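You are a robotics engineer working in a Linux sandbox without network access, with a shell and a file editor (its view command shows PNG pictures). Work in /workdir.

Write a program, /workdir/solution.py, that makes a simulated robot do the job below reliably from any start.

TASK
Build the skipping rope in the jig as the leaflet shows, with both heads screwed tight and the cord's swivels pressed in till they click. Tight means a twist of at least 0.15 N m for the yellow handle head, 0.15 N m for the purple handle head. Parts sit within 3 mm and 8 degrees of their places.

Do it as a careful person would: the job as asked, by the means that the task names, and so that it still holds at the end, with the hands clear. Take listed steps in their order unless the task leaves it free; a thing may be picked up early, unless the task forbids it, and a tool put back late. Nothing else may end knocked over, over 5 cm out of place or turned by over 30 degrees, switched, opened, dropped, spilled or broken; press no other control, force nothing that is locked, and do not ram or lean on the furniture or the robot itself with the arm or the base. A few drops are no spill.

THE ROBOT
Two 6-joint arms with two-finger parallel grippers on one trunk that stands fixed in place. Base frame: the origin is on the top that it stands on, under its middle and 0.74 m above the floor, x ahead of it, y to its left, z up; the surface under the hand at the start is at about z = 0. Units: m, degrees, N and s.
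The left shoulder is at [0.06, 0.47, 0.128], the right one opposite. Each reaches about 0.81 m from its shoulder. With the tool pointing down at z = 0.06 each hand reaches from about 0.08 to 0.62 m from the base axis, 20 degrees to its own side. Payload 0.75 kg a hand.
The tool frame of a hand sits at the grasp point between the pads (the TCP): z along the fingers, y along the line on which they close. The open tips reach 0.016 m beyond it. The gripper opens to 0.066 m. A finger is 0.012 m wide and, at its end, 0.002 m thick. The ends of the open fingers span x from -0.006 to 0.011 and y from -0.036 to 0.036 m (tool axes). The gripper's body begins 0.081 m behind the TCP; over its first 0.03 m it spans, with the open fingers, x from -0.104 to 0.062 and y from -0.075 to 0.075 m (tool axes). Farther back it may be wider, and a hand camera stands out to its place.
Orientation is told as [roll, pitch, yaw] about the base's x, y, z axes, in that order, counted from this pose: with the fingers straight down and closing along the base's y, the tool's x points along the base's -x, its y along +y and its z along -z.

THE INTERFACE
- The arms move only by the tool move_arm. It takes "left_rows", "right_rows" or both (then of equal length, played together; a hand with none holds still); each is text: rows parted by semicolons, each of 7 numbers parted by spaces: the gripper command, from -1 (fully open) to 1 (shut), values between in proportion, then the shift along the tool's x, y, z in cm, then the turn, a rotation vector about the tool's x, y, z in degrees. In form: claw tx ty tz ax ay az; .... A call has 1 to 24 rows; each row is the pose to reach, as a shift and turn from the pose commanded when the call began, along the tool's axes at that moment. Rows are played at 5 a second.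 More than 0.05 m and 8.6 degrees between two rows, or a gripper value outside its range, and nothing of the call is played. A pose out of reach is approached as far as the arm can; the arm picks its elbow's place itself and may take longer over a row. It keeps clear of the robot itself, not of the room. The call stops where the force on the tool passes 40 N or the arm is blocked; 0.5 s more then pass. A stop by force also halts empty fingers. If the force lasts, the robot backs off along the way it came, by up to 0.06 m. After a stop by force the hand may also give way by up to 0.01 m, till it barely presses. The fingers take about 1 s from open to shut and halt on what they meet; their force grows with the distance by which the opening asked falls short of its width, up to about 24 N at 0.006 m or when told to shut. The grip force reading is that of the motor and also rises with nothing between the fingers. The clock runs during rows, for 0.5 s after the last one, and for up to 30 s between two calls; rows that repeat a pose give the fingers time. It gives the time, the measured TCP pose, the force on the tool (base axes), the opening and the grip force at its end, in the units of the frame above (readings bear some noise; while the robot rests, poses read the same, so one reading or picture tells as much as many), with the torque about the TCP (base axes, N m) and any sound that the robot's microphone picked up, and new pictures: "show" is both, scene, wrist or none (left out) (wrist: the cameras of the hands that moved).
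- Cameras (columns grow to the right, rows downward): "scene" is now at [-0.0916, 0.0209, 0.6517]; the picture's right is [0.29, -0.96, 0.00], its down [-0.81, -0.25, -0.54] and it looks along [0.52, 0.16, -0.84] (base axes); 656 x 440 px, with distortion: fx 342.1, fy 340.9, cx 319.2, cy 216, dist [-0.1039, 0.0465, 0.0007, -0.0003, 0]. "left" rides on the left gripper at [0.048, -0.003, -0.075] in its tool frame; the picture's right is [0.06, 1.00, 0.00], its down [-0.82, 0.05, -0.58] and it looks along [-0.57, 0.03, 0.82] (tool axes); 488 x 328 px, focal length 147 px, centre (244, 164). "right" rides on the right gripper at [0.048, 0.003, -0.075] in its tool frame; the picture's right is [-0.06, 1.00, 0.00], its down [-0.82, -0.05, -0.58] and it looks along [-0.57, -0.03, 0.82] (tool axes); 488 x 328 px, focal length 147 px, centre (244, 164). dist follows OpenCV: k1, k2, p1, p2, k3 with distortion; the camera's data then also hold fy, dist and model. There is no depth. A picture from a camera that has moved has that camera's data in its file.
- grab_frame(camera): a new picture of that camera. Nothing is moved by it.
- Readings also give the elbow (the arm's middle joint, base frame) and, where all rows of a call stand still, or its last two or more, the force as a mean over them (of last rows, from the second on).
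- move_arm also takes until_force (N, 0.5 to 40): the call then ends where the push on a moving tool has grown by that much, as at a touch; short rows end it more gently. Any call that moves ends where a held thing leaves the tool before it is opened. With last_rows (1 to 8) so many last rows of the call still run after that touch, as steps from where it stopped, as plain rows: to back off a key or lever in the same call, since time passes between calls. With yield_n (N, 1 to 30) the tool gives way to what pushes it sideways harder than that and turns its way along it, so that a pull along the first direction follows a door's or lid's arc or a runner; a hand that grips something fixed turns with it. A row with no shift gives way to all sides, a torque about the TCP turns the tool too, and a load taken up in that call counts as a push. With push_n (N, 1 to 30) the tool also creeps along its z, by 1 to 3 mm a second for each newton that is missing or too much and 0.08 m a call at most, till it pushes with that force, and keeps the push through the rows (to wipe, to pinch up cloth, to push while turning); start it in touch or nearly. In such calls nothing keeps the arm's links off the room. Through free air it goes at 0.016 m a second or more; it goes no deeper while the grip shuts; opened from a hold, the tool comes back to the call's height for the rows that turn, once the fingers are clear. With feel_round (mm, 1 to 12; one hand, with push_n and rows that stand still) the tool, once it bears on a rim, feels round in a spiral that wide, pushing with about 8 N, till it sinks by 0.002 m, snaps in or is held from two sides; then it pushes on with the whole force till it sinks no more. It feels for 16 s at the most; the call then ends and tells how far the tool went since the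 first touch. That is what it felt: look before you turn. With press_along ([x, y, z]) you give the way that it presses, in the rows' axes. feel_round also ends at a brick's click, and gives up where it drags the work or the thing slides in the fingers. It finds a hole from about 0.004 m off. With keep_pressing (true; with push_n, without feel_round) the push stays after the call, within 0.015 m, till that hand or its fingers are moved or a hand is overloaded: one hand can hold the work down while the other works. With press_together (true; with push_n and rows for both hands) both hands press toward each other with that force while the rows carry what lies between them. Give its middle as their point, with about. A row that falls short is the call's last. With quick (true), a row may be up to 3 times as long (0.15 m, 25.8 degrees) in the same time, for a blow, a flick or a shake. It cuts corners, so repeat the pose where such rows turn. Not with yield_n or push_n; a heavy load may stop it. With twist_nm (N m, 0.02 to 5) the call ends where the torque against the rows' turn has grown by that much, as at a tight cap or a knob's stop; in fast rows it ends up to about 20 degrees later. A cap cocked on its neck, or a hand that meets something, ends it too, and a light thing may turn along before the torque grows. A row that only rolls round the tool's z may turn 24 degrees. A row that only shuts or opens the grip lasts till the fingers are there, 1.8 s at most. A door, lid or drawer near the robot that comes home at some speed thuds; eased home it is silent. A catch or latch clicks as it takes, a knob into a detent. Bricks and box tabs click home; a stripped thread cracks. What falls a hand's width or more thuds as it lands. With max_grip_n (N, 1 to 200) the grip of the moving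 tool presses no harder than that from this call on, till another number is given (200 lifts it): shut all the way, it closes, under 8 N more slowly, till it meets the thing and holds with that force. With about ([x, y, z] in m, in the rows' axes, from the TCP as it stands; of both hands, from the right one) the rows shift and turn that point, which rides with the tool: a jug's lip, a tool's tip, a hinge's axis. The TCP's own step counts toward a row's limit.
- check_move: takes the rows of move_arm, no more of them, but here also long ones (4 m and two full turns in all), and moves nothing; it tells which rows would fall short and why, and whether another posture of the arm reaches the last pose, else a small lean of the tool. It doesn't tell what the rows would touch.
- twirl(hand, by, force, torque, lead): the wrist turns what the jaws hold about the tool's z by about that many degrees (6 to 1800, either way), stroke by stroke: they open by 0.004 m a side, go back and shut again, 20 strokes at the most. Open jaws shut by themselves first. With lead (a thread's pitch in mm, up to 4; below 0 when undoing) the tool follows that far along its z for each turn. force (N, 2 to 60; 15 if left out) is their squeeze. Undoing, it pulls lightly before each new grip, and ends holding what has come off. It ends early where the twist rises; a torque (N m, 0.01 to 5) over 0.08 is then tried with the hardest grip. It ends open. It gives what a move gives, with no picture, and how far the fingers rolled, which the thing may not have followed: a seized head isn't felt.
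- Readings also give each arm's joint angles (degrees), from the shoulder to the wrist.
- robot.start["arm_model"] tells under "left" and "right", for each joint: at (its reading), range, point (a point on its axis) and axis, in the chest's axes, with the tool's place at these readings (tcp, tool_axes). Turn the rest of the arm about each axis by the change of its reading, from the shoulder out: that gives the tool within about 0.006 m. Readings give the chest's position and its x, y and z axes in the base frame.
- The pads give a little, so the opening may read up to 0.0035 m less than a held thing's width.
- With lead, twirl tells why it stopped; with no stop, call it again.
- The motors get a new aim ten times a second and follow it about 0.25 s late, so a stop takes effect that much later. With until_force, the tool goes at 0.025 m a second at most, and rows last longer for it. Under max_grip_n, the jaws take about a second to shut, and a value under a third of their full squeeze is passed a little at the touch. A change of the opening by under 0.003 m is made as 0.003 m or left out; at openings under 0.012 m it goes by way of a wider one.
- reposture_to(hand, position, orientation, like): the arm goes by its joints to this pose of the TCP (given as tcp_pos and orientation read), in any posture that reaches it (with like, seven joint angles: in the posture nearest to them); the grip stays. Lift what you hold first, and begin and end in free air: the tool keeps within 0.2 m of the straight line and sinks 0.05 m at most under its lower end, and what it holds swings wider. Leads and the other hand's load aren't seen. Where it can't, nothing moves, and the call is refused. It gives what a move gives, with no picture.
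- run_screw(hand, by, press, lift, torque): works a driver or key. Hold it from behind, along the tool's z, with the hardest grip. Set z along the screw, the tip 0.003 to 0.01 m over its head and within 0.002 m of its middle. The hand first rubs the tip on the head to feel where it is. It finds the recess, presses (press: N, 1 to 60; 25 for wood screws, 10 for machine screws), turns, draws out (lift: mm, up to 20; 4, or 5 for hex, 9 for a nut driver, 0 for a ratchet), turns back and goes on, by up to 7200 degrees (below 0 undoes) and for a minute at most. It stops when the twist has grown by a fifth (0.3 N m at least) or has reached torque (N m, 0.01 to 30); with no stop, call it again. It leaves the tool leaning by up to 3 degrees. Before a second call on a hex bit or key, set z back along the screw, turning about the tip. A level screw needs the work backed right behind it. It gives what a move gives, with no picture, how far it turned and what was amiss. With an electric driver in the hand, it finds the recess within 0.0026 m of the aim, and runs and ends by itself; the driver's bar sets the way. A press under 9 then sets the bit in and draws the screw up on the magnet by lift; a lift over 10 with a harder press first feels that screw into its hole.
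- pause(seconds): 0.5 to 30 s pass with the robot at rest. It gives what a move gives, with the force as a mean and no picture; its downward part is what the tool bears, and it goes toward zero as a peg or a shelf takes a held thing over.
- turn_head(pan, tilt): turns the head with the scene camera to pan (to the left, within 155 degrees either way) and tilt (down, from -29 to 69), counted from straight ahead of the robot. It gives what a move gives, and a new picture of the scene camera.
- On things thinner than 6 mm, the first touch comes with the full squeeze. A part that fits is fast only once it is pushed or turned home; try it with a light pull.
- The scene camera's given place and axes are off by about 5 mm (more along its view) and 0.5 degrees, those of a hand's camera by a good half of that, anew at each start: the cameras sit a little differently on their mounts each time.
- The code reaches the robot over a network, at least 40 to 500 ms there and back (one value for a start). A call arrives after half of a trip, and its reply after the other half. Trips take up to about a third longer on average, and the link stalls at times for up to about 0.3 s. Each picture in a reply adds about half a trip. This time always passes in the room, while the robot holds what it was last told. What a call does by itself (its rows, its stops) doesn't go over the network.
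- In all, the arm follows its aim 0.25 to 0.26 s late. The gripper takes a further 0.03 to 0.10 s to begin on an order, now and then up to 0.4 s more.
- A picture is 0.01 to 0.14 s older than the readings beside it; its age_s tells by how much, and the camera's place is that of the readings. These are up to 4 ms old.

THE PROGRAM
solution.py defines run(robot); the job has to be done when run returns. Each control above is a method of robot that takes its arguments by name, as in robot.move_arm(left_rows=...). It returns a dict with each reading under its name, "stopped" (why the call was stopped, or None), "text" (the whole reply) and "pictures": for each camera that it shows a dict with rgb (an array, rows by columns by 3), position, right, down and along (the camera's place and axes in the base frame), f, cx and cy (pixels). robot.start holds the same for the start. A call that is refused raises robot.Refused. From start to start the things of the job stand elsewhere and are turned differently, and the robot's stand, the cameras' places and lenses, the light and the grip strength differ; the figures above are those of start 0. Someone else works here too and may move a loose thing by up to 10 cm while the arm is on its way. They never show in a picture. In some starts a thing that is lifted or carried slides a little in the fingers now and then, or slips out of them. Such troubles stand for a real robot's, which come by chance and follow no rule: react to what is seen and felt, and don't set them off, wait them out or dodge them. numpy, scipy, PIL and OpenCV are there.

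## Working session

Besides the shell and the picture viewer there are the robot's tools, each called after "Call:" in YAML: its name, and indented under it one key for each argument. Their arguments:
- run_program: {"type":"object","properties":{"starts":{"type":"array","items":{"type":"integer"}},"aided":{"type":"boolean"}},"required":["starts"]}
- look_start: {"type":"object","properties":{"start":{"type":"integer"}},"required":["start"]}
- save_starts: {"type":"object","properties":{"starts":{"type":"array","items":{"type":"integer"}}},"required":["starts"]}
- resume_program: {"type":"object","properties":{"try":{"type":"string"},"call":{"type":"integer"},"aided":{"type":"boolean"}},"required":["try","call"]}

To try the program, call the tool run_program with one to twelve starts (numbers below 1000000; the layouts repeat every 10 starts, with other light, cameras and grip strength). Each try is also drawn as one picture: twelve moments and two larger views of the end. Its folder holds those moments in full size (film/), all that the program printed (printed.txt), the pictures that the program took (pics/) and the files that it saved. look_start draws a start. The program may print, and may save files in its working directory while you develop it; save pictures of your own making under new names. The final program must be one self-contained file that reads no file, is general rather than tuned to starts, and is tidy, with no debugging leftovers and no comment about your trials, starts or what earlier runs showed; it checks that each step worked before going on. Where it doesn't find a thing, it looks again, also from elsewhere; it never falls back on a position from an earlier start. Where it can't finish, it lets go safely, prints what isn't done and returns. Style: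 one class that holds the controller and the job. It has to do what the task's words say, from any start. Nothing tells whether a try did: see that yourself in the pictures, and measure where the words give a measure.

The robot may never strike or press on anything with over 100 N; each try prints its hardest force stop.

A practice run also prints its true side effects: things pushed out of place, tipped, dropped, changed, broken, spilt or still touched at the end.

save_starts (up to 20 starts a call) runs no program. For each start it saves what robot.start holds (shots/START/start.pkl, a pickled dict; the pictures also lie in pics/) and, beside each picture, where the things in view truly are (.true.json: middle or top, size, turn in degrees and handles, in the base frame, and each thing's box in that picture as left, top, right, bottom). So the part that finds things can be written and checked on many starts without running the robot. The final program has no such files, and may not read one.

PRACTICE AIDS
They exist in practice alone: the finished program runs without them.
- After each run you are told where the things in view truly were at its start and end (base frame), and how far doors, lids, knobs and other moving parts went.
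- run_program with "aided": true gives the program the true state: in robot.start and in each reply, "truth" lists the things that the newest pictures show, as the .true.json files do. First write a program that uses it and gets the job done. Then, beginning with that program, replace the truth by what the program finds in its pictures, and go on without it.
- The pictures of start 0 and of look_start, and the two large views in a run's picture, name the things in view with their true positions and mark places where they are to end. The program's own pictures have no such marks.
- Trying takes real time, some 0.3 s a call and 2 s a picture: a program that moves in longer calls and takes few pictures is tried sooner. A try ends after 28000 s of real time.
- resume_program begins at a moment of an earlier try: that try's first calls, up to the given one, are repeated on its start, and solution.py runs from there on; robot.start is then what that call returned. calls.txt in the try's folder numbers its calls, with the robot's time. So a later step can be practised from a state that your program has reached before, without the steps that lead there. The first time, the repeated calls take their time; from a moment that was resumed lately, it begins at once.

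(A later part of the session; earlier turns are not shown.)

```bash
cd /workdir && sed -n 1,260p src/b_est.py
```

```text
class RopeBuilder:
    """The controller of both arms, the estimate of the scene, and the job."""

    def __init__(self, robot):
        self.robot, self.clicks = robot, 0
        self.state, self.covariance = np.zeros(0), np.zeros((0, 0))
        self.shake = self.reserve(6)
        self.things, self.furniture = [], [prism(lathe((35, 650)))]
        self.overview = self.new_camera("scene", None, [4 * MM, 4 * MM, 7 * MM] + [0.5 * DEG] * 3)
        self.left, self.right = self.hands = [self.new_hand(side) for side in ("left", "right")]
        self.jig, self.rack = self.new_thing("jig"), self.new_thing("rack")
        self.cores, self.heads, self.swivels = ({colour: self.new_thing(kind, colour) for colour in POCKET}
                                                for kind in ("core", "head", "swivel"))
        for _, kind, colour in STACKING:
            self.new_thing(kind, colour)
        self.take_readings(robot.start)
        for hand in self.hands:
            hand.aim = hand.joints.copy()

    def new_camera(self, name, hand, doubt):
        camera = Record(name=name, kind="camera", parent=hand, slot=self.reserve(6), rest=None,
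                        edge_bias=self.reserve(len(TONES)), balance=None)
        self.forget(camera.slot, doubt)
        self.forget(camera.edge_bias, 0.2)
        self.state[camera.edge_bias] = list(TONES.values())
        return camera

    def new_hand(self, side):
        start = self.robot.start
        model, chest = start["arm_model"][side], np.array(start["chest position"])
        axes = np.array(model["axis"])[JOINTS]
        tool = pose(model["tcp"] + chest, Rotation.from_matrix(np.transpose(model["tool_axes"])).as_matrix())
        hand = Record(name=side, kind="hand", parent=None, slot=self.reserve(9), rest=tool, jaws=OPEN,
                      pivots=np.array(model["point"])[JOINTS] + chest, axes=axes / length(axes)[:, None],
                      rest_joints=np.radians(model["at"])[JOINTS], limits=np.radians(model["range"])[JOINTS])
        self.forget(hand.slot, [0.7 * DEG] * 3 + [2.5 * DEG] * 3 + [5 * MM] * 3)
        hand.camera = self.new_camera(side, hand, [2 * MM] * 3 + [0.3 * DEG] * 3)
        hand.camera.rest = np.linalg.inv(self.reported_tool(hand, start)) @ self.reported_camera(start["pictures"][side])
        return hand

    # -------------------------------------------------------------- kinematics

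    @staticmethod
    def forward(hand, joints):
        """The tool's pose at these joint angles, and the pivots and axes of the joints."""
        frame, pivots, axes = np.eye(4), [], []
        for pivot, axis, angle in zip(hand.pivots, hand.axes, joints - hand.rest_joints):
            pivots.append(apply(frame, pivot))
            axes.append(frame[:3, :3] @ axis)
            rotation = turn(axis * angle)
            frame = frame @ pose(pivot - rotation @ pivot, rotation)
        return frame @ hand.rest, np.array(pivots), np.array(axes)

    def inverse(self, hand, goal, joints):
        """The joint angles near the given ones that reach a pose, or None."""
        for _ in range(25):
            tool, pivots, axes = self.forward(hand, joints)
            error = gap(tool, goal)
            if np.abs(error).max() < 1e-5:
                return joints
            jacobian = np.c_[np.cross(axes, tool[:3, 3] - pivots), axes]
            step = np.linalg.solve(jacobian @ jacobian.T + 1e-7 * np.eye(6), jacobian @ error)
            joints = joints + step * min(1, 0.4 / np.abs(step).max())
        return None

    def joints_for(self, hand, goal, near):
        """The readings at which the tool truly is at the goal, or None."""
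        offsets, shift = np.split(self.state[hand.slot], [6])
        joints = self.inverse(hand, pose(-shift) @ goal, near + offsets)
        return None if joints is None else joints - offsets

    @staticmethod
    def reported_tool(hand, reply):
        rotation = Rotation.from_euler("xyz", reply[hand.name + "_orientation"], degrees=True).as_matrix()
        return pose(reply[hand.name + "_tcp_pos"], rotation) @ pointing((0, 0, 0), 0)

    @staticmethod
    def reported_camera(picture):
        axes = np.transpose([picture["right"], picture["down"], picture["along"]])
        return pose(picture["position"], Rotation.from_matrix(axes).as_matrix())

    def refine_joints(self, hand, tool):
        """Poses are reported more finely than joint angles."""
        joints = self.inverse(hand, tool, hand.joints)
        if joints is not None and np.abs(joints - hand.joints).max() < 2 * DEG:
            hand.joints = joints

    def take_readings(self, reply):
        for hand in self.hands:
            hand.joints = np.radians(reply[hand.name + "_joint angles"])[JOINTS]
            self.refine_joints(hand, self.reported_tool(hand, reply))
            hand.opening = reply[hand.name + "_gripper_width"]
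            hand.force, hand.moment = np.array(reply[hand.name + "_ft_force"]), np.array(reply[hand.name + "_moment"])
        self.clicks += "click" in reply.get("text", "")
        return reply

    # ---------------------------------------------------------------- estimate

    def reserve(self, size):
        self.state = np.r_[self.state, np.zeros(size)]
        self.covariance = np.pad(self.covariance, (0, size))
        return np.arange(len(self.state) - size, len(self.state))

    def forget(self, slot, doubt):
        self.state[slot] = self.covariance[slot] = self.covariance[:, slot] = 0
        self.loosen(slot, doubt)

    def loosen(self, slot, doubt):
        self.covariance[slot, slot] += np.square(doubt)

    def new_thing(self, kind, colour=""):
        thing = Record(name=f"{colour} {kind}".strip(), kind=kind, colour=colour, slot=self.reserve(6),
                       found=False, tumbled=False, faced=True, parent=None, support=0.0, shown=0.0)
        self.things.append(thing)
        return thing

    def known(self):
        return [thing for thing in self.things if thing.found]

    def attach(self, thing, parent, rest, doubt):
        """Puts a thing at a pose in its parent's frame; doubt is in mm and degrees along that frame's axes."""
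        thing.found, thing.parent, thing.rest = True, parent, rest
        self.forget(thing.slot, np.multiply(doubt, [MM] * 3 + [DEG] * 3))

    def hand_over(self, thing, parent, doubt):
        """Gives a thing another parent and leaves it where it is."""
        self.attach(thing, parent, np.linalg.inv(self.where(parent)) @ self.where(thing), doubt)

    def local(self, node, change=0):
        """A node's pose in its parent's frame."""
        values = self.state[node.slot] + change
        if node.kind == "hand":
            return pose(values[6:]) @ self.forward(node, node.joints + values[:6])[0]
        if node.kind == "camera":
            return node.rest @ moved(np.eye(4), values + self.state[self.shake])
        return moved(node.rest, values)

    def where(self, node):
        """The estimated pose of a thing, a hand or a camera."""
        if node is None:
            return np.eye(4)
        return self.where(node.parent) @ self.local(node)

    def sway(self, node):
        """How a node moves with each entry of the state: shift at the origin and rotation, 6 x n."""
        if node is None:
            return np.zeros((6, len(self.state)))
        sway, parent = self.sway(node.parent), self.where(node.parent)
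        back = np.linalg.inv(parent @ self.local(node))
        for index, nudge in zip(node.slot, 1e-6 * np.eye(len(node.slot))):
            change = parent @ self.local(node, nudge) @ back
            sway[:, index] = 1e6 * change[[0, 1, 2, 2, 0, 1], [3, 3, 3, 1, 2, 0]]
        if node.kind == "camera":
            sway[:, self.shake] = sway[:, node.slot]
        return sway

    # ------------------------------------------------------------------ vision

    def snap(self, camera):
        """Takes a picture, balanced in colour on the table."""
        picture = self.robot.grab_frame(camera=camera.name)["pictures"][camera.name]
        if camera.parent:
            self.refine_joints(camera.parent, self.reported_camera(picture) @ np.linalg.inv(camera.rest))
        else:
            camera.rest = self.reported_camera(picture)
        self.forget(self.shake, [0.15 * MM] * 3 + [0.05 * DEG] * 3)
        view = Record(camera=camera, image=picture["rgb"].astype(np.float32),
                      focal=np.array([picture["f"], picture.get("fy", picture["f"])]),
                      centre=np.array([picture["cx"], picture["cy"]]) - 0.5, distortion=picture.get("dist", np.zeros(5)))
        if camera.balance is None:
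            table = block(range(150, 520, 10), range(-300, 600, 10), (0,))
            pixels = project(view, apply(np.linalg.inv(self.where(camera)), table))
            colours = sample(view.image, pixels[None, in_picture(view, pixels)])[0]
            colours = colours[colours[:, 1] > 80]
            camera.balance = np.float32([0.895, 1, 1.08] / np.median(colours / colours[:, 1:2], axis=0))
        view.image *= camera.balance
        return view

    def pieces(self):
        """Every convex piece in the scene: its owner, its points in the owner's frame, and its tone."""
        for thing in self.known():
            for points, tone in SHAPES[thing.kind]:
                if thing.kind == "ring" and thing.parent and thing.parent.kind == "hand":
                    across = self.local(thing)[1, :3]
                    points = points + np.outer(points @ across, across) * (thing.parent.opening / (29 * MM) - 1)
                yield thing, points, thing.colour if tone == "own" else tone
        for hand in self.hands:
            for mirror in ([1, 1, 1], [1, -1, 1]):
                yield hand, (FINGER + [0, hand.opening / 2, 0]) * mirror, "dark"
                yield hand, (KNUCKLE + [0, hand.opening / 2, 0]) * mirror, None
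            yield hand, PALM, None
            tool, pivots, _ = self.forward(hand, hand.joints)
            for link in ([1, 2], [2, 4]):
                ends = apply(np.linalg.inv(tool), pivots[link])
                yield hand, (ends[:, None] + block(*[(-28, 28)] * 3)).reshape(-1, 3), None

    def traces(self, view):
        """The whole outline of every piece in front of the camera."""
        back, places, traced = np.linalg.inv(self.where(view.camera)), {}, []
        for owner, points, tone in self.pieces():
            if id(owner) not in places:
                places[id(owner)] = back @ self.where(owner)
            points = apply(places[id(owner)], points)
            if points[:, 2].min() > 15 * MM:
                outline = trace(view, points)
                outline.owner, outline.tone, outline.place = owner, tone, places[id(owner)]
                traced.append(outline)
        return traced

    @staticmethod
    def hides(other, outline):
        """Whether one piece may cover another's edge, or blend with it."""
        first, second = other.owner, outline.owner
        if other is outline or np.any(other.low > outline.high + 2) or np.any(other.high < outline.low - 2):
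            return False
        if other.tone == outline.tone and outline.tone in POCKET:
            return not (first.kind == second.kind == "ring" and first.parent and first.parent is second.parent)
        if first is second or first.kind in FOOTPRINTS:
            return False
        if second.parent is first and second.kind in ("ring", "counter"):
            return other.depth < outline.depth + 30 * MM and np.ptp(other.spots, axis=0).max() > 40 * MM
        return second.kind in FOOTPRINTS or other.depth < outline.depth or other.tone == second.colour

    def visible(self, view, outline, traced):
        """Which points of an outline the picture should show as a clean edge."""
        owner, holder = outline.owner, outline.owner.parent
        clear = in_picture(view, outline.pixels)
        if outline.tone is None or not clear.any():
            return clear & False
        heights = apply(np.linalg.inv(outline.place), outline.spots)[:, 2]
        if owner.kind == "hand":
            return clear & (np.abs(heights + 7 * MM) < 20 * MM) & (owner is view.camera.parent and owner.jaws > 40 * MM)
        if holder and holder.kind in FOOTPRINTS:
            clear &= heights + owner.rest[2, 3] > HEIGHT[holder.kind] - MM
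        for other in traced:
            if other.tone == "bore":
                if outline.tone == "bore" and other.owner is owner and other is not outline:
                    clear &= (outside(other, outline.pixels) < -4) & (not holder or holder.kind == "hand")
            elif self.hides(other, outline):
                clear &= outside(other, outline.pixels) > 2
        return clear

    def outlines(self, view):
        """The edges that the picture should show, with how their pixels depend on the state."""
        eye, eye_sway, traced = self.where(view.camera), self.sway(view.camera), self.traces(view)
        sways, shown = {}, []
        for outline in traced:
            owner, clear = outline.owner, self.visible(view, outline, traced)
            if clear.sum() < 5:
                continue
            if id(owner) not in sways:
                sways[id(owner)] = self.sway(owner) - eye_sway
            spots, pixels, normals = outline.spots[clear], outline.pixels[clear], outline.normals[clear]
            slope = np.stack([(project(view, spots + 1e-6 * axis) - pixels) * 1e6 for axis in eye[:3, :3]], -1)
            lever = np.concatenate([slope, np.cross(apply(eye, spots)[:, None], slope)], -1)
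            tone, normals = (owner.colour, -normals) if outline.tone == "bore" else (outline.tone, normals)
            shown.append(Record(owner=owner, tone=tone, pixels=pixels, normals=normals, lever=lever,
                                sway=sways[id(owner)], whole=len(clear) * (outline.tone != "bore"),
                                scale=view.focal[0] / outline.depth))
        return shown
```

```bash
cd /workdir && sed -n 261,490p src/b_est.py; cat dev/wrap.py dev/x7.py dev/mk.sh dev/ed.py
```

```text
    def align(self, view):
        """Finds a rough fit among random draws from the estimate, where the doubt is too wide for edges."""
        outlines = [o for o in self.outlines(view) if o.tone not in ("any", "dark")]
        if not outlines:
            return
        values, vectors = np.linalg.eigh(self.covariance)
        root = vectors * np.sqrt(np.maximum(values, 0))
        drift = np.concatenate([o.lever[::3] @ (o.sway @ root) for o in outlines])
        if np.percentile(np.sqrt(np.square(drift).sum((1, 2))), 97) < 1.5:
            return
        modes = np.linalg.svd(drift.reshape(-1, len(root)), full_matrices=False)[2][:6].T
        pixels, normals = (np.concatenate([getattr(o, key)[::3] for o in outlines]) for key in ("pixels", "normals"))
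        tones = np.concatenate([[o.tone] * len(o.pixels[::3]) for o in outlines])
        best, random = np.zeros(6), np.random.default_rng(0)
        for spread, blur in ((1.3, 3.0), (0.5, 2.5), (0.25, 2.0), (0.12, 1.5), (0.06, 1.0)):
            draws = best + spread * np.r_[np.zeros((1, 6)), random.standard_normal((1200, 6))]
            trial = pixels + np.moveaxis(drift @ modes @ draws.T, -1, 0)
            scores = -0.15 * np.square(draws).sum(1)
            for tone in set(tones):
                level, mine = cv2.GaussianBlur(tone_of(view.image, tone), (0, 0), blur), tones == tone
                step = 1.3 * blur * normals[mine]
                scores += (sample(level, trial[:, mine] - step) - sample(level, trial[:, mine] + step)).sum(1)
            best = draws[scores.argmax()]
        self.state = self.state + root @ modes @ best

    def fit(self, view):
        """Updates the estimate from a picture, and notes for each thing how much of it shows and agrees."""
        prior, unit = self.state.copy(), np.eye(len(self.state))
        self.align(view)
        for reach in (5.0, 3.0, 2.0, 1.5):
            information, pull, counts = 0 * unit, 0 * prior, {}
            for outline in self.outlines(view):
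                bias = view.camera.edge_bias[list(TONES).index(outline.tone)]
                outline.pixels = outline.pixels + self.state[bias] * outline.normals
                edges, found = find_edges(view.image, outline, reach)
                tally = [np.sum(found & (np.abs(edges) < 1)), len(found), outline.whole]
                counts[id(outline.owner)] = counts.get(id(outline.owner), 0) + np.array(tally)
                if found.mean() < 0.4:
                    continue
                noise = 0.25 * reach
                weights = found / (noise ** 2 + edges ** 2)
                # The points of one outline share small errors, from the picture and from the shape's model.
                upright = outline.normals[:, 1:] ** [0, 1, 2]
                shared = np.c_[0.13 * outline.normals, np.full(len(edges), 0.13), 0.15 * MM * outline.scale * upright]
                weighted = shared * weights[:, None]
                weights = np.diag(weights) - weighted @ np.linalg.solve(np.eye(6) + shared.T @ weighted, weighted.T)
                lever = np.c_[np.einsum("pi,pij->pj", outline.normals, outline.lever), np.ones(len(edges))]
                sway = np.vstack([outline.sway, unit[bias]])
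                information += sway.T @ (lever.T @ weights @ lever) @ sway
                pull += sway.T @ (lever.T @ weights @ edges)
            covariance = np.linalg.solve(unit + self.covariance @ information, self.covariance)
            self.state = prior + covariance @ (pull + information @ (self.state - prior))
        self.covariance = (covariance + covariance.T) / 2
        for thing in self.things:
            agreeing, clear, whole = counts.get(id(thing), (0, 0, 1))
            thing.support, thing.shown = agreeing / max(clear, 1), clear / max(whole, 1)
        return view

    def look(self, camera):
        """Takes a picture and fits it; loose parts that are not where they were are sought in it."""
        view = self.snap(camera)
        for hand in self.hands:
            self.loosen(hand.slot[:6], 0.006 * DEG)
        before = self.state.copy(), self.covariance.copy()
        self.fit(view)
        held = camera.parent and self.held(camera.parent)
        if held and held.support < 0.75:
            before = self.allow_for_slide(view, held, before)
        for thing in self.known():
            if self.is_loose(thing) and thing.shown > 0.6 and thing.support < 0.45:
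                distance = length(gap(self.where(camera), self.where(thing))[:3])
                thing.found = view.focal[0] * 30 * MM / distance < 16
        finds = self.recognise(view)
        if finds:
            self.state, self.covariance = before
            for thing, place in finds:
                spin = 8 * (thing.kind == "core" or abs(place[2, 2]) < 0.5)
                self.attach(thing, None, place, [6, 6, 0, 0, 0, spin])
                thing.faced = thing.kind != "counter"
            self.fit(view)
        return view

    def allow_for_slide(self, view, thing, before):
        """Fits again as if a held part had slid, and keeps that if it agrees better; returns the prior that holds."""
        support = thing.support
        self.state, self.covariance = before[0].copy(), before[1].copy()
        self.loosen(thing.slot[:5], [2 * MM, 0.3 * MM, 5 * MM, 0.5 * DEG, 2 * DEG])
        loosened = self.state.copy(), self.covariance.copy()
        self.fit(view)
        if thing.support > support + 0.15:
            return loosened
        self.state, self.covariance = before
        self.fit(view)
        return before

    def held(self, hand):
        return next((thing for thing in self.things if thing.parent is hand), None)

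    @staticmethod
    def is_loose(thing):
        return thing.parent is None and thing.kind in GRIPS

    # ------------------------------------------------------------------ search

    def from_above(self, view, image, height):
        """A picture as it would look from straight above if all that it shows were at one height."""
        points = apply(np.linalg.inv(self.where(view.camera)), TABLE + height * UP)
        pixels = project(view, points)
        return sample(np.float32(image), pixels) * (in_picture(view, pixels) & (points[..., 2] > MM))

    def find_fixture(self, view, fixture):
        """Looks for the jig or the rack by its footprint."""
        footprint = FOOTPRINTS[fixture.kind]
        layers = [np.min([self.from_above(view, tone_of(view.image, tone), z * MM) for z in heights], 0)
                  for tone, heights, *_ in footprint]
        around = np.stack(np.meshgrid(*[np.arange(-136, 137, 2)] * 2, indexing="ij"), -1)
        best = 0.4
        for heading in np.arange(-180, 180, 3) * DEG:
            scores = 1
            for layer, (_, _, middle, half, radius, wall) in zip(layers, footprint):
                beyond = np.abs(around @ turn(heading * UP)[:2, :2] - middle) - half
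                out = length(np.maximum(beyond, 0)) + np.minimum(beyond.max(-1), 0) - radius
                inner, outer = (out < -1) & (out > -wall), (out > 2) & (out < 7)
                scores = scores * np.sqrt(np.maximum(sum_over(layer, inner / inner.sum() - outer / outer.sum()), 0))
            if scores.max() > best:
                best, spot = scores.max(), TABLE.reshape(-1, 3)[scores.argmax()]
                self.attach(fixture, None, standing(spot, heading), [10, 10, 0, 0, 0, 3])

    def boards(self, view, free):
        """The leaflets: large white things, which lean back from where they meet the table."""
        white, yellow, purple = (self.from_above(view, tone_of(view.image, tone) * free, 0) > 0.5
                                 for tone in ("white", "yellow", "purple"))
        printed = np.uint8(mean_over(white | yellow | purple, disc(4)) > 0.5)
        large = cv2.morphologyEx(printed, cv2.MORPH_OPEN, np.ones((33, 33)))
        count, labels = cv2.connectedComponents(large)
        return [prism(TABLE[labels == label], top=0.3, taper=0.25)
                for label in range(1, count) if white[labels == label].mean() > 0.5]

    @staticmethod
    def attitudes(kind):
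        """The ways in which a part can rest on a level surface, with its middle over the origin."""
        half = HEIGHT[kind] / 2
        ways = [standing((0, 0, 0), heading * DEG) for heading in range(0, 90, 15 if kind == "core" else 90)]
        radius = 12 * MM if kind == "core" else SHAPES[kind][0][0][:, 0].max()
        lying = pose(radius * UP, turn([0, (94 if kind == "core" else 90) * DEG, 0])) @ pose(-half * UP)
        headings = range(0, 180 if kind in ("ring", "counter") else 360, 6 if kind == "core" else 15)
        return ways + [standing((0, 0, 0), heading * DEG) @ lying for heading in headings]

    def match(self, view, level, free, spot, kind, tumbled):
        """How well a patch of colour agrees with the silhouette of a kind of part, and the part's pose."""
        eye = self.where(view.camera)
        ray, size = spot - eye[:3, 3], 130 if kind == "core" else 48
        facing = pose(eye[:3, 3], Rotation.align_vectors([ray], [UP])[0].as_matrix())
        rays = np.stack(np.meshgrid(*[np.arange(-size, size + 1) * MM] * 2, [length(ray)]), -1)[:, :, 0]
        pixels = project(view, apply(np.linalg.inv(eye) @ facing, rays))
        seen = sample(free, pixels) * in_picture(view, pixels)
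        patch, best = sample(level, pixels) * seen, (0, None)
        coarse = length(ray) / view.focal[0] / MM
        for way in self.attitudes(kind)[:None if kind == "core" or (tumbled and coarse < 1.3) else 1]:
            place = np.linalg.inv(facing) @ pose(spot * [1, 1, 0]) @ way
            mask, bore = np.zeros(seen.shape, np.uint8), int(kind == "ring")
            for points, tone in SHAPES[kind]:
                points, piece = apply(place, points), 0 * mask
                paint(piece, points[:, :2] / points[:, 2:] * length(ray) / MM + size, 1)
                mask, bore = mask | piece * (tone == "own"), bore * piece if tone == "bore" else bore
            blurred, scores = cv2.GaussianBlur(np.float32(mask * (1 - bore)), (0, 0), coarse + 0.5), 0
            around = sum_over(patch ** 2, cv2.dilate(mask, disc(9))) + 1
            for edge in (0.5, 0.7):     # blur makes some colours look smaller
                model = np.clip(0.5 + 2 * (blurred - edge), 0, 1)
                whole = around + sum_over(0.35 + 0.65 * seen, model ** 2)
                scores = np.maximum(scores, 2 * sum_over(patch, model) / whole)
            scores *= (length(rays[..., :2]) < 0.45 * size * MM) * (1 if way[2, 2] > 0.5 else 0.98)
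            if scores.max() > best[0]:
                middle = apply(place, HEIGHT[kind] / 2 * UP)
                sight = facing[:3, :3] @ (middle / middle[2] * length(ray) + rays.reshape(-1, 3)[scores.argmax()] * [1, 1, 0])
                drop = apply(way, HEIGHT[kind] / 2 * UP)[2] - eye[2, 3]
                best = scores.max(), pose((eye[:3, 3] + sight * drop / sight[2]) * [1, 1, 0]) @ way
        return best

    def unexplained(self, view, tones=None):
        """A mask of the picture without the known things; of the fixtures only pieces in these tones count."""
        taken = np.zeros(view.image.shape[:2], np.uint8)
        for outline in self.traces(view):
            if tones is None or outline.owner.kind not in FOOTPRINTS or outline.tone in tones:
                paint(taken, outline.corners, 1)
        return np.float32(1 - cv2.dilate(taken, disc(2)))

    def recognise(self, view):
        """Seeks the missing parts among the patches of colour that no known thing explains: [(part, pose)]."""
        missing = [thing for thing in self.things if thing.kind in GRIPS and not thing.found]
        if not missing:
            return []
        boards, eye, candidates = self.boards(view, self.unexplained(view)), self.where(view.camera), []
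        for colour in sorted({thing.colour for thing in missing}):
            level = cv2.medianBlur(tone_of(view.image, colour), 3)
            free = self.unexplained(view, None if colour == "white" else (colour, "wood"))
            for board in boards:
                paint(free, project(view, apply(np.linalg.inv(eye), board.corners)), 0)
            density = mean_over(mean_over(self.from_above(view, level * free, 15 * MM), disc(7)), disc(2))
            peaks = (density > 0.35) & (density == cv2.dilate(density, disc(12)))
            peaks &= length(TABLE - eye[:3, 3]) < view.focal[0] * 30 * MM / 9
            for spot in TABLE[peaks & (density < 0.9999)] + 15 * MM * UP:
                if all(outside(board, spot) > 0 for board in self.furniture):
                    for kind in sorted({thing.kind for thing in missing if thing.colour == colour}):
                        tumbled = any(thing.tumbled for thing in self.things if thing.name == f"{colour} {kind}")
                        candidates.append((*self.match(view, level, free, spot, kind, tumbled), kind, colour))
        finds, spots = [], []
        for score, place, kind, colour in sorted(candidates, key=lambda candidate: -candidate[0]):
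            if score < 0.82:
                break
            spot = apply(place, HEIGHT[kind] / 2 * UP)
            takers = [thing for thing in missing if (thing.kind, thing.colour) == (kind, colour)]
            if takers and all(length(spot - other) > 24 * MM for other in spots):
                missing = [thing for thing in missing if thing is not takers[0]]
                finds.append((takers[0], place))
                spots.append(spot)
        return finds

    def read_display(self, view, counter):
        """Turns the counter's pose to where its dark display is seen, if both its edges show."""
        place = np.linalg.inv(self.where(view.camera)) @ self.where(counter)
        angles = bearing(np.linalg.inv(place)[:3, 3]) + np.arange(-62, 63) * DEG
        wall = np.array([[[17 * np.cos(a), 17 * np.sin(a), z] for z in range(8, 27)] for a in angles]) * MM
        levels = np.percentile(sample(view.image, project(view, apply(place, wall))).mean(-1), 30, axis=1)
        rises = np.convolve(np.log(levels + 5), np.sign(np.arange(7, -8, -1)) / 7, "valid")
        scores = np.maximum(-rises[:-42], 0) * np.maximum(rises[42:], 0)
        if scores.max() > 0.2 ** 2:
            counter.faced = True
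            counter.rest = counter.rest @ standing((0, 0, 0), angles[28 + scores.argmax()] + 90 * DEG)

# ======================= development wrapper =======================
import pickle, os, time, copy, traceback
np.set_printoptions(precision=1, suppress=True, linewidth=220)
import ctypes
cv2.setNumThreads(1)
    for _n in ('openblas_set_num_threads','openblas_set_num_threads64_','scipy_openblas_set_num_threads','scipy_openblas_set_num_threads64_'):
        try: getattr(ctypes.CDLL(_l),_n)(1)
        except Exception: pass
_f=open('out.txt','w')
def log(*a): _f.write(' '.join(' '.join(map(str,a)).split())+'\n'); _f.flush()
def ps(M): return f'{M[:3,3]*1e3} t{np.array([M[0,2],M[1,2]])/DEG} h{bearing(M[:,0])/DEG:.0f}'
class Spy:
    def __init__(s,r): s.r=r; s.n=0; s.start=r.start; s.Refused=r.Refused; s.truth=r.start.get('truth'); s.calls=open('rc.txt','w')
    def __getattr__(s,name):
        def call(**k):
            o=getattr(s.r,name)(**k); s.n+=1
            if o.get('truth') and o.get('pictures'): s.truth=o['truth']
            if 'clock' in o:
                h=k.get('hand') or ('right' if 'right_rows' in k else 'left'); s.last=o
                extra=[l for l in o['text'].split('\n') if not l.startswith(('clock','left_','right_','chest','head pan','left joints','right joints'))]
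                line=f"{s.n} {o['clock']} {name} {h} { {a:b for a,b in k.items() if 'rows' not in a and a!='hand'} } {o[h+'_tcp_pos']} F{o[h+'_ft_force']} M{o[h+'_moment']} w{o[h+'_gripper_width']} g{o[h+'_finger_force']} {extra or ''}"
                s.calls.write(line+'\n'); s.calls.flush()
                if extra or o['stopped'] or name=='twirl' or 'push_n' in k: log('  >',line)
            return o
        return call
class Dev(RopeBuilder):
    def fit(self,view,*a,**k):
        os.makedirs('ov',exist_ok=True); n=self.robot.n
        r=self.robot; self.robot=None; im=view.image; view.image=im.astype(np.float16); pickle.dump((self.__dict__,view,a,k),open(f'ov/{n:03d}.pkl','wb')); self.robot=r; view.image=im
        out=super().fit(view,*a,**k)
        im=cv2.resize(np.clip(view.image[...,::-1],0,255).astype(np.uint8),None,fx=3,fy=3,interpolation=cv2.INTER_CUBIC)
        for o in self.outlines(view):
            e,f=find_edges(view.image,o,1.5)
            for u,g in zip(o.pixels,f): cv2.circle(im,tuple(np.round((u+.5)*3-.5).astype(int).tolist()),1,(0,255,0) if g else (0,0,255),-1)
        cv2.imwrite(f'ov/{n:03d}.jpg',im)
        log(' look',n,view.camera.name,' '.join(f'{(t.colour or " ")[0]}{t.kind[:3]}:{t.support:.1f}' for t in self.known() if t.shown>.3 and t.support<.5 and length(gap(self.where(view.camera),self.where(t))[:3])<.25),' '.join(f'HELD {t.support:.1f} '+ps(self.local(t)) for t in self.known() if t.parent and t.parent.kind=='hand'))
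        return out
    def settle(self,hand,goal,point=(0,0,0),*a,**k):
        n=self.robot.n; r=super().settle(hand,goal,point,*a,**k)
        log(' settle',self.robot.n-n,'calls err',(apply(self.where(hand),point)-apply(goal,point))*1e3,gap(goal,self.where(hand))[3:]/DEG); return r
    def recognise(self,view):
        f=super().recognise(view); log(' missing',[t.name for t in self.things if not t.found][:4],'finds',[(t.name,(p[:2,3]*1e3).round().tolist(),round(tilt(p)/DEG)) for t,p in f][:4],len(f)) if any(not t.found for t in self.things) else 0; return f
    def dip(self,hand,depth,force):
        n=self.robot.n; r=super().dip(hand,depth,force); log(f' dip {depth*1e3:.1f} sunk {r*1e3:.1f} in {self.robot.n-n}',hand.force); return r
    def hover(self,hand,thing,seat,other):
        super().hover(hand,thing,seat,other); log(' hovering',thing.name,gap(seat(),self.where(thing))[:3]*1e3,'at',self.where(thing)[:3,3]*1e3)
        T=self.robot.truth
        if T:
            for t in (T['things'] if isinstance(T,dict) else T):
                if length(self.where(thing)[:2,3]-t['centre'][:2])<.02 and t['foot_top_z'][1]>.14: log('   TRUE',t['name'],t['centre'],t['yaw'],t['tilt'],t['foot_top_z'])
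    def read_display(self,view,c):
        super().read_display(view,c); log(' display',c.faced,ps(self.where(c))); tr(self,'counter')
    def clears_robot(self,hand,tool,m):
        r=super().clears_robot(hand,tool,m)
        if not r: log(' veto',m,ps(tool))
        return r
    def play(self,hand,aims,**k):
        a0,q0=hand.aim.copy(),hand.joints.copy(); r=super().play(hand,aims,**k)
        import sys; pickle.dump((self.robot.n,hand.name,sys._getframe(1).f_code.co_name,a0,q0,np.array(aims),hand.joints.copy(),hand.force,hand.moment,bool(r['stopped'])),open('play.pkl','ab')); return r
    def install(self,action,hand,thing,base,position):
        log('STEP',self.robot.n,thing.name,'on',base.name)
        def act(*a):
            try: action(*a)
            except Exception as e: log('SETBACK',self.robot.n,str(e)[:150],[f.name for f in traceback.extract_tb(e.__traceback__)][1:]); raise
        super().install(act,hand,thing,base,position); self.mark('done')
    def is_seen(self,hand,thing):
        r=super().is_seen(hand,thing); log(' seen' if r else ' UNSEEN',self.robot.n,thing.name,round(thing.support,2),round(thing.shown,2),ps(self.local(thing)))
        if thing.kind!='ring': tr(self,thing.kind)
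        return r
    def tighten(self,hand):
        n,q=self.robot.n,hand.joints[5]; r=super().tighten(hand); log(' tighten',r,self.robot.n-n,f'{q/DEG:.0f} to {hand.joints[5]/DEG:.0f}',hand.moment.tolist()); return r
    def mark(self,name):
        r=self.robot; self.robot=None; pickle.dump(self.__dict__,open(f'ck_{r.n}.pkl','wb')); self.robot=r; log('MARK',name,r.n)
    def calib(self):
        sd=np.sqrt(np.abs(np.diag(self.covariance)))
        for h in self.hands:
            i=np.r_[h.slot,h.camera.slot]; u=np.r_[[1/DEG]*6,[1e3]*6,[1/DEG]*3]
            log(h.name,(self.state[i]*u).round(2).tolist(),'sd',(sd[i]*u).round(2).tolist(),self.state[h.camera.edge_bias].round(2).tolist())
def resume(robot,path):
    b=Dev.__new__(Dev); b.__dict__=pickle.load(open('/workdir/runs/'+path,'rb')); b.robot=Spy(robot); b.robot.n=int(path.split('_')[-1][:-4]); return b
def tr(b,*names):
    T=b.robot.truth
    if not T: return
    for t in (T['things'] if isinstance(T,dict) else T):
        if any(n in t['name'] for n in names): log('   TRUE',t['name'],t['centre'],'yaw',t['yaw'],'tilt',t['tilt'],t['foot_top_z'])
def run(robot):
    b=Dev(Spy(robot)); b.survey(); b.mark('survey')
    del STACKING[:]
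    for s in b.steps(): b.install(*s)
    for h in b.hands: b.withdraw(h)
cd /workdir; cat src/a_head.py src/b_est.py src/c_move.py src/d_job.py dev/wrap.py dev/$1.py > solution.py; python3 -m py_compile solution.py
A,B,C,D=['/workdir/src/'+n for n in ('a_head.py','b_est.py','c_move.py','d_job.py')]; W='/workdir/dev/wrap.py'
def sub(f,a,b,cnt=1):
    s=open(f).read(); assert a in s,(f,a); open(f,'w').write(s.replace(a,b,cnt))
def method(f,name,text):
    import re
    s=open(f).read(); i=s.index(f"    def {name}("); m=re.search(r"\n\n    (def |@|# ---)",s[i:])
    j=i+m.start()+1 if m else len(s)
    open(f,'w').write(s[:i]+text.lstrip('\n')+s[j:])
```

View /workdir/runs/019_start23/film.png

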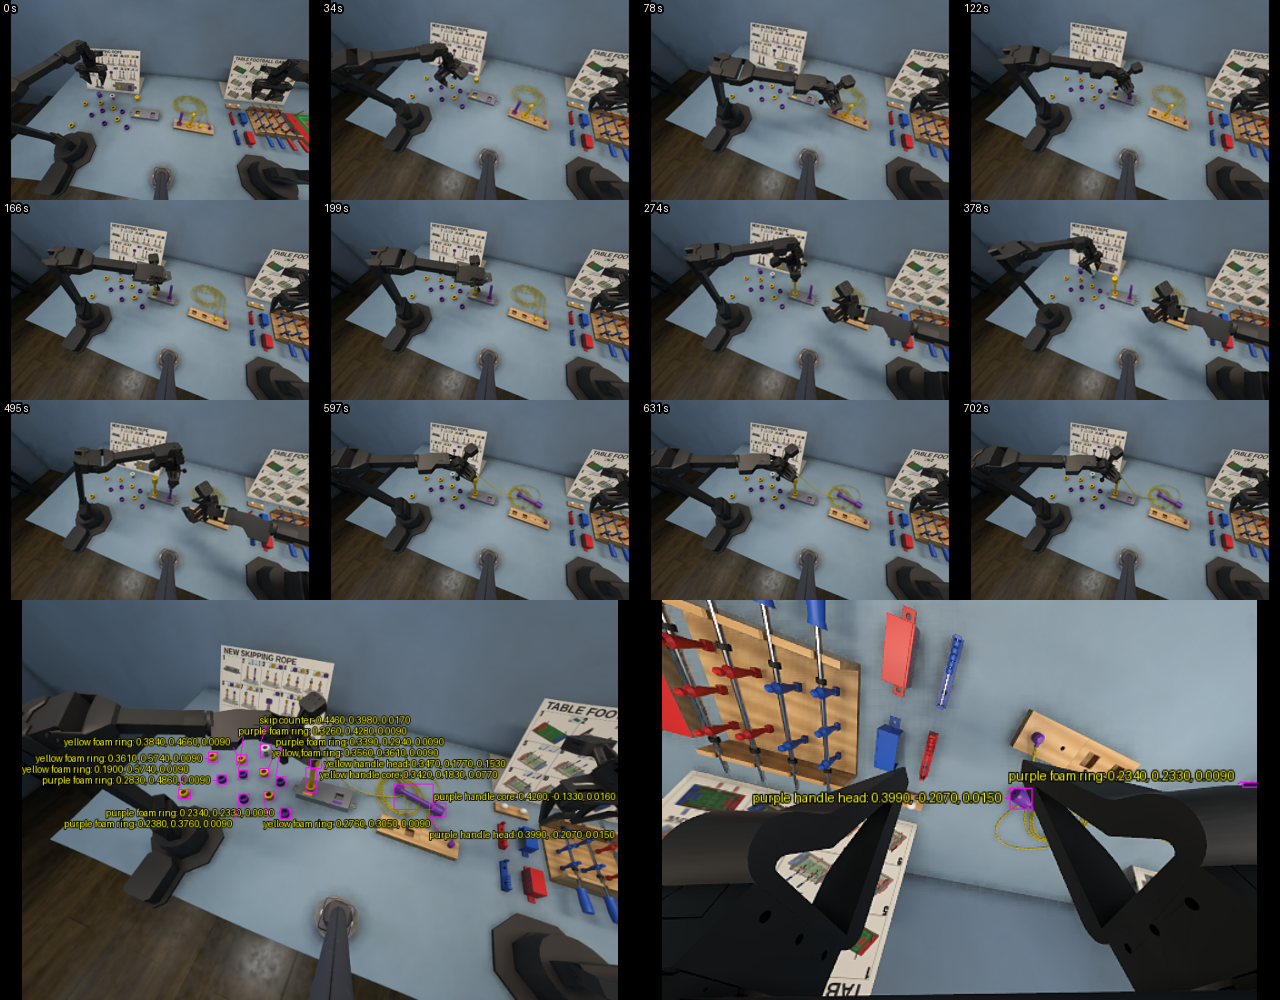

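```bash
cd /workdir/runs/019_start23 && grep -n -E "STEP|SETBACK|seen|SEEN|tighten|MARK|  >|^>" out.txt | cut -c1-260 | head -60; echo; awk '/STEP.*yellow swivel/{f=1} f' out.txt | cut -c1-220 | head -70
```

```text
17:MARK survey 26
18:STEP 26 purple core on jig
37:seen 75 purple core 0.96 0.52 [48.2 -0.1 7.8] t[-0. 0.] h0
40:MARK done 75
41:STEP 75 yellow core on jig
66:seen 147 yellow core 1.0 0.48 [-48.1 0.2 8.1] t[-0. 0.] h90
69:MARK done 147
70:STEP 147 yellow head on yellow core
99:> 221 357.3 move_arm left {'twist_nm': 0.12} [0.3362, 0.1892, 0.1658] F[0.1, -0.2, -0.4] M[0.05, 0.1, -0.17] w0.0297 g32.6 ['stopped in row 11 (left hand): the torque grew by the amount asked; the commanded pose is now the measured one']
100:tighten True 7 35 to 22 [-0.01, 0.05, 0.49]
102:seen 230 yellow head 0.89 0.91 [ -0. -0.2 126.3] t[ 0.1 -0.1] h-90
105:MARK done 230
106:STEP 230 purple head on purple core
133:> 312 505.2 move_arm left {'twist_nm': 0.12} [0.3357, 0.0927, 0.1694] F[0.6, -0.4, 0.0] M[0.0, -0.02, -0.18] w0.0308 g33.0 ['stopped in row 11 (left hand): the torque grew by the amount asked; the commanded pose is now the measured one']
134:tighten True 6 41 to 30 [-0.1, -0.04, 0.38]
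136:seen 320 purple head 0.71 0.91 [ -0.1 0. 126.2] t[0.1 0.3] h-0
139:MARK done 320
140:STEP 320 yellow swivel on yellow head
142:> 333 536.5 move_arm left {} [0.2745, -0.1904, 0.0437] F[0.1, 5.4, 0.7] M[-0.06, 0.03, -0.02] w0.0301 g0.0 ['stopped in row 3 (left hand): the held thing left the tool; the commanded pose is now the measured one']
143:SETBACK 333 the left hand stopped: stopped in row 3 (left hand): the held thing left the tool; the commanded pose is now the measured one ['press_swivel', 'fetch', 'grasp', 'settle', 'settle', 'nudge', 'play', 'play']
170:> 432 668.0 move_arm left {} [0.3343, 0.1868, 0.192] F[-2.0, 0.8, 13.5] M[-0.04, -0.07, -0.01] w0.0154 g32.8 ['heard: snap']
172:SETBACK 449 the yellow swivel has not clicked ['press_swivel']
173:SETBACK 450 row 1 steps farther than a row can; nothing moved ['press_swivel', 'travel', 'route', 'follow', 'play', 'play', 'call', 'call', '_answer']
174:SETBACK 451 row 1 steps farther than a row can; nothing moved ['press_swivel', 'travel', 'route', 'follow', 'play', 'play', 'call', 'call', '_answer']
175:SETBACK 452 row 1 steps farther than a row can; nothing moved ['press_swivel', 'travel', 'route', 'follow', 'play', 'play', 'call', 'call', '_answer']

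STEP 320 yellow swivel on yellow head
look 329 left
> 333 536.5 move_arm left {} [0.2745, -0.1904, 0.0437] F[0.1, 5.4, 0.7] M[-0.06, 0.03, -0.02] w0.0301 g0.0 ['stopped in row 3 (left hand): the held thing left the tool; the commanded pose is now the measured one']
SETBACK 333 the left hand stopped: stopped in row 3 (left hand): the held thing left the tool; the commanded pose is now the measured one ['press_swivel', 'fetch', 'grasp', 'settle', 'settle', 'nudge', 'play', 'play']
look 342 left rac:0.4 yswi:0.5 pswi:0.3
settle 7 calls err [ 0.1 0.7 -0.9] [ 0.4 -0.3 -0.2]
look 354 left pswi:0.0 HELD 0.8 [12.2 -0.2 25.9] t[-36.9 0.9] h-116
look 361 left phea:0.0 HELD 0.9 [12. -0.2 26. ] t[-36.9 1.3] h-116
look 362 scene HELD 0.0 [12. -0.2 26. ] t[-36.9 1.3] h-116
settle 14 calls err [0.3 1.6 0. ] [0. 0.1 0.3]
look 378 left phea:0.0 HELD 0.9 [11.9 -0.3 26.1] t[-36.9 1.6] h-116
look 379 scene HELD 0.0 [11.9 -0.3 26.1] t[-36.9 1.6] h-116
settle 6 calls err [0.1 0.3 0.7] [ 0.2 -0.3 -0.2]
look 386 left phea:0.0 HELD 0.9 [11.8 -0.4 26.2] t[-36.9 1.8] h-116
look 387 scene HELD 0.0 [11.8 -0.4 26.2] t[-36.9 1.8] h-116
hovering yellow swivel [-0.6 0.7 7.3] at [340.1 194.4 179.5]
TRUE yellow handle core [0.338, 0.188, 0.076] -1.0 0 [0.008, 0.145]
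TRUE yellow handle head [0.338, 0.188, 0.153] 18.0 0 [0.134, 0.172]
TRUE yellow swivel [0.338, 0.188, 0.194] -97.0 1 [0.179, 0.209]
dip 12.3 sunk 7.6 in 10 [0.7 0.7 5.3]
look 399 left phea:0.0 HELD 0.8 [11.8 -0.4 26.2] t[-36.8 1.9] h-116
look 400 scene HELD 0.0 [11.8 -0.4 26.2] t[-36.8 1.9] h-116
settle 4 calls err [ 0.1 -0.3 -1.6] [-0.1 0.1 0. ]
look 405 left phea:0.0 HELD 0.9 [11.7 -0.4 26.3] t[-36.8 2. ] h-116
look 406 scene HELD 0.0 [11.7 -0.4 26.3] t[-36.8 2. ] h-116
hovering yellow swivel [-0.6 0.1 5. ] at [340.1 193.7 177.2]
TRUE yellow handle core [0.338, 0.188, 0.076] -1.0 0 [0.008, 0.145]
TRUE yellow handle head [0.338, 0.188, 0.153] 18.0 0 [0.134, 0.172]
TRUE yellow swivel [0.338, 0.187, 0.192] -97.0 1 [0.176, 0.207]
dip 10.0 sunk 10.4 in 9 [-0.2 0.6 0.6]
> 432 668.0 move_arm left {} [0.3343, 0.1868, 0.192] F[-2.0, 0.8, 13.5] M[-0.04, -0.07, -0.01] w0.0154 g32.8 ['heard: snap']
dip 12.0 sunk 4.6 in 34 [-0.8 2.2 30.2]
SETBACK 449 the yellow swivel has not clicked ['press_swivel']
SETBACK 450 row 1 steps farther than a row can; nothing moved ['press_swivel', 'travel', 'route', 'follow', 'play', 'play', 'call', 'call', '_answer']
SETBACK 451 row 1 steps farther than a row can; nothing moved ['press_swivel', 'travel', 'route', 'follow', 'play', 'play', 'call', 'call', '_answer']
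SETBACK 452 row 1 steps farther than a row can; nothing moved ['press_swivel', 'travel', 'route', 'follow', 'play', 'play', 'call', 'call', '_answer']
```

```bash
cd /workdir/runs/019_start27 && grep -n -E "STEP|SETBACK|seen|SEEN|tighten|MARK|^>" out.txt | cut -c1-300 | head -50; echo; awk '/STEP.*yellow swivel/{f=1} f' out.txt | cut -c1-220 | head -30; cat /tmp/a.txt | cut -c1-200 | head -40
```

```text
13:MARK survey 26
14:STEP 26 purple core on jig
29:seen 69 purple core 1.0 0.52 [48.3 -0.2 8.1] t[ 0.3 -0.4] h0
32:MARK done 69
33:STEP 69 yellow core on jig
60:seen 127 yellow core 0.96 0.49 [-47.9 -0.2 8.1] t[-0.1 -0.2] h-90
63:MARK done 127
64:STEP 127 yellow head on yellow core
101:> 208 308.1 move_arm left {'twist_nm': 0.12} [0.3383, 0.188, 0.1643] F[-1.1, 0.6, 0.7] M[-0.06, 0.03, -0.15] w0.0308 g27.8 ['stopped in row 11 (left hand): the torque grew by the amount asked; the commanded pose is now the measured one']
102:tighten True 7 38 to 25 [-0.01, 0.08, 0.44]
104:seen 217 yellow head 1.0 0.9 [ -0.1 0.2 126.3] t[-0.1 0.2] h90
107:MARK done 217
108:STEP 217 purple head on purple core
151:> 330 483.1 move_arm left {'twist_nm': 0.12} [0.3396, 0.0938, 0.161] F[0.3, 0.3, -0.3] M[-0.03, -0.06, -0.25] w0.03 g27.7 ['stopped in row 11 (left hand): the torque grew by the amount asked; the commanded pose is now the measured one']
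152:tighten True 7 38 to 27 [-0.04, -0.02, 0.72]
154:seen 339 purple head 0.93 0.9 [ 0. -0.1 126.2] t[ 0.1 -0. ] h-0
157:MARK done 339
158:STEP 339 yellow swivel on yellow head
160:> 357 518.5 move_arm left {} [0.1553, -0.1641, 0.0407] F[-0.6, 3.2, -0.8] M[-0.04, -0.01, -0.03] w0.0297 g25.6 ['stopped in row 3 (left hand): the held thing left the tool; the commanded pose is now the measured one']
161:SETBACK 357 the left hand stopped: stopped in row 3 (left hand): the held thing left the tool; the commanded pose is now the measured one ['press_swivel', 'fetch', 'grasp', 'settle', 'settle', 'nudge', 'play', 'play']
171:> 376 548.0 move_arm left {} [0.1259, 0.1801, 0.1983] F[0.6, 0.9, -0.3] M[0.12, -0.02, 0.01] w0.0297 g27.4 ['stopped in row 7 (left hand): the held thing left the tool; the commanded pose is now the measured one']
172:SETBACK 376 the left hand stopped: stopped in row 7 (left hand): the held thing left the tool; the commanded pose is now the measured one ['press_swivel', 'fetch', 'find', 'travel', 'route', 'follow', 'play', 'play']
205:SETBACK 411 the yellow swivel is nowhere to be seen ['press_swivel', 'fetch', 'find']
233:> 443 683.7 move_arm left {} [0.0991, 0.1707, 0.2004] F[-0.6, 1.7, -1.2] M[0.04, -0.09, -0.02] w0.0305 g0.1 ['heard: thud, thud']
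277:SETBACK 490 the yellow swivel is nowhere to be seen ['press_swivel', 'fetch', 'find']
424:SETBACK 658 the yellow swivel is nowhere to be seen ['press_swivel', 'fetch', 'find']

STEP 339 yellow swivel on yellow head
look 348 left
> 357 518.5 move_arm left {} [0.1553, -0.1641, 0.0407] F[-0.6, 3.2, -0.8] M[-0.04, -0.01, -0.03] w0.0297 g25.6 ['stopped in row 3 (left hand): the held thing left the tool; the commanded pose is now the measured one']
SETBACK 357 the left hand stopped: stopped in row 3 (left hand): the held thing left the tool; the commanded pose is now the measured one ['press_swivel', 'fetch', 'grasp', 'settle', 'settle', 'nudge', 'play', 'play']
look 366 left yswi:0.0 pswi:0.2
look 368 left pswi:0.2
missing ['yellow swivel'] finds [] 0
look 371 scene
missing ['yellow swivel'] finds [] 0
look 373 left
missing ['yellow swivel'] finds [] 0
look 375 left yhea:0.0
missing ['yellow swivel'] finds [] 0
> 376 548.0 move_arm left {} [0.1259, 0.1801, 0.1983] F[0.6, 0.9, -0.3] M[0.12, -0.02, 0.01] w0.0297 g27.4 ['stopped in row 7 (left hand): the held thing left the tool; the commanded pose is now the measured one']
SETBACK 376 the left hand stopped: stopped in row 7 (left hand): the held thing left the tool; the commanded pose is now the measured one ['press_swivel', 'fetch', 'find', 'travel', 'route', 'follow', 'play', 'play']
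look 379 left
missing ['yellow swivel'] finds [] 0
look 382 scene
missing ['yellow swivel'] finds [] 0
look 384 left
missing ['yellow swivel'] finds [] 0
look 386 left
missing ['yellow swivel'] finds [] 0
look 388 left
missing ['yellow swivel'] finds [] 0
look 390 left
missing ['yellow swivel'] finds [] 0
look 392 left
missing ['yellow swivel'] finds [] 0
look 394 left phea:0.1
0
   yellow swivel l lean30 turn70 st1.1 room30 least 18 lim 12 
   purple swivel r lean30 turn22 st1.9 room171 least 50 lim 23 
1
   purple ring l lean24 turn42 st0.3 room4 least -2 lim 13 
   yellow ring l lean0 turn-51 st0.4 room13 least -1 lim 13 
   yellow swivel l lean20 turn18 st0.4 room21 least 23 lim 15 
   purple swivel r lean40 turn-95 st1.2 room36 least 2 lim 32 
2
   yellow head l lean0 turn120 st0.7 room0 least 1 lim 15 
   yellow swivel l lean20 turn33 st0.6 room21 least 29 lim 15 
   purple swivel r lean40 turn-74 st1.4 room103 least 48 lim 30 
3
   yellow swivel l lean40 turn29 st1.0 room33 least 22 lim 11 
   purple swivel r lean40 turn-32 st2.7 room213 least 48 lim 28 
4
   purple ring l lean24 turn-125 st1.0 room6 least -2 lim 15 
   yellow ring l lean0 turn7 st0.3 room15 least -1 lim 15 
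   yellow swivel l lean40 turn39 st1.1 room33 least 19 lim 11 
   purple swivel r lean55 turn-23 st5.6 room205 least 25 lim 23 
5
   yellow swivel l lean48 turn47 st1.5 room34 least 16 lim 7 
   purple swivel r lean30 turn22 st1.9 room211 least 50 lim 22 
6
   purple ring l lean24 turn43 st0.3 room2 least -2 lim 14 
   yellow ring l lean0 turn-3 st0.3 room14 least -2 lim 15 
   yellow swivel l lean40 turn28 st0.9 room30 least 20 lim 13 
   purple swivel r lean40 turn-29 st3.0 room212 least 48 lim 28 
7
   yellow swivel l lean30 turn42 st0.8 room27 least 23 lim 15 
   purple swivel r lean40 turn-49 st1.9 room153 least 48 lim 28 
8
   yellow swivel l lean30 turn30 st0.8 room30 least 21 lim 12 
   purple swivel r lean30 turn-23 st1.9 room194 least 53 lim 23 
9
   yellow swivel l lean20 turn32 st0.5 room21 least 26 lim 15 
   purple swivel r lean40 turn-75 st1.4 room90 least 45 lim 30 
```

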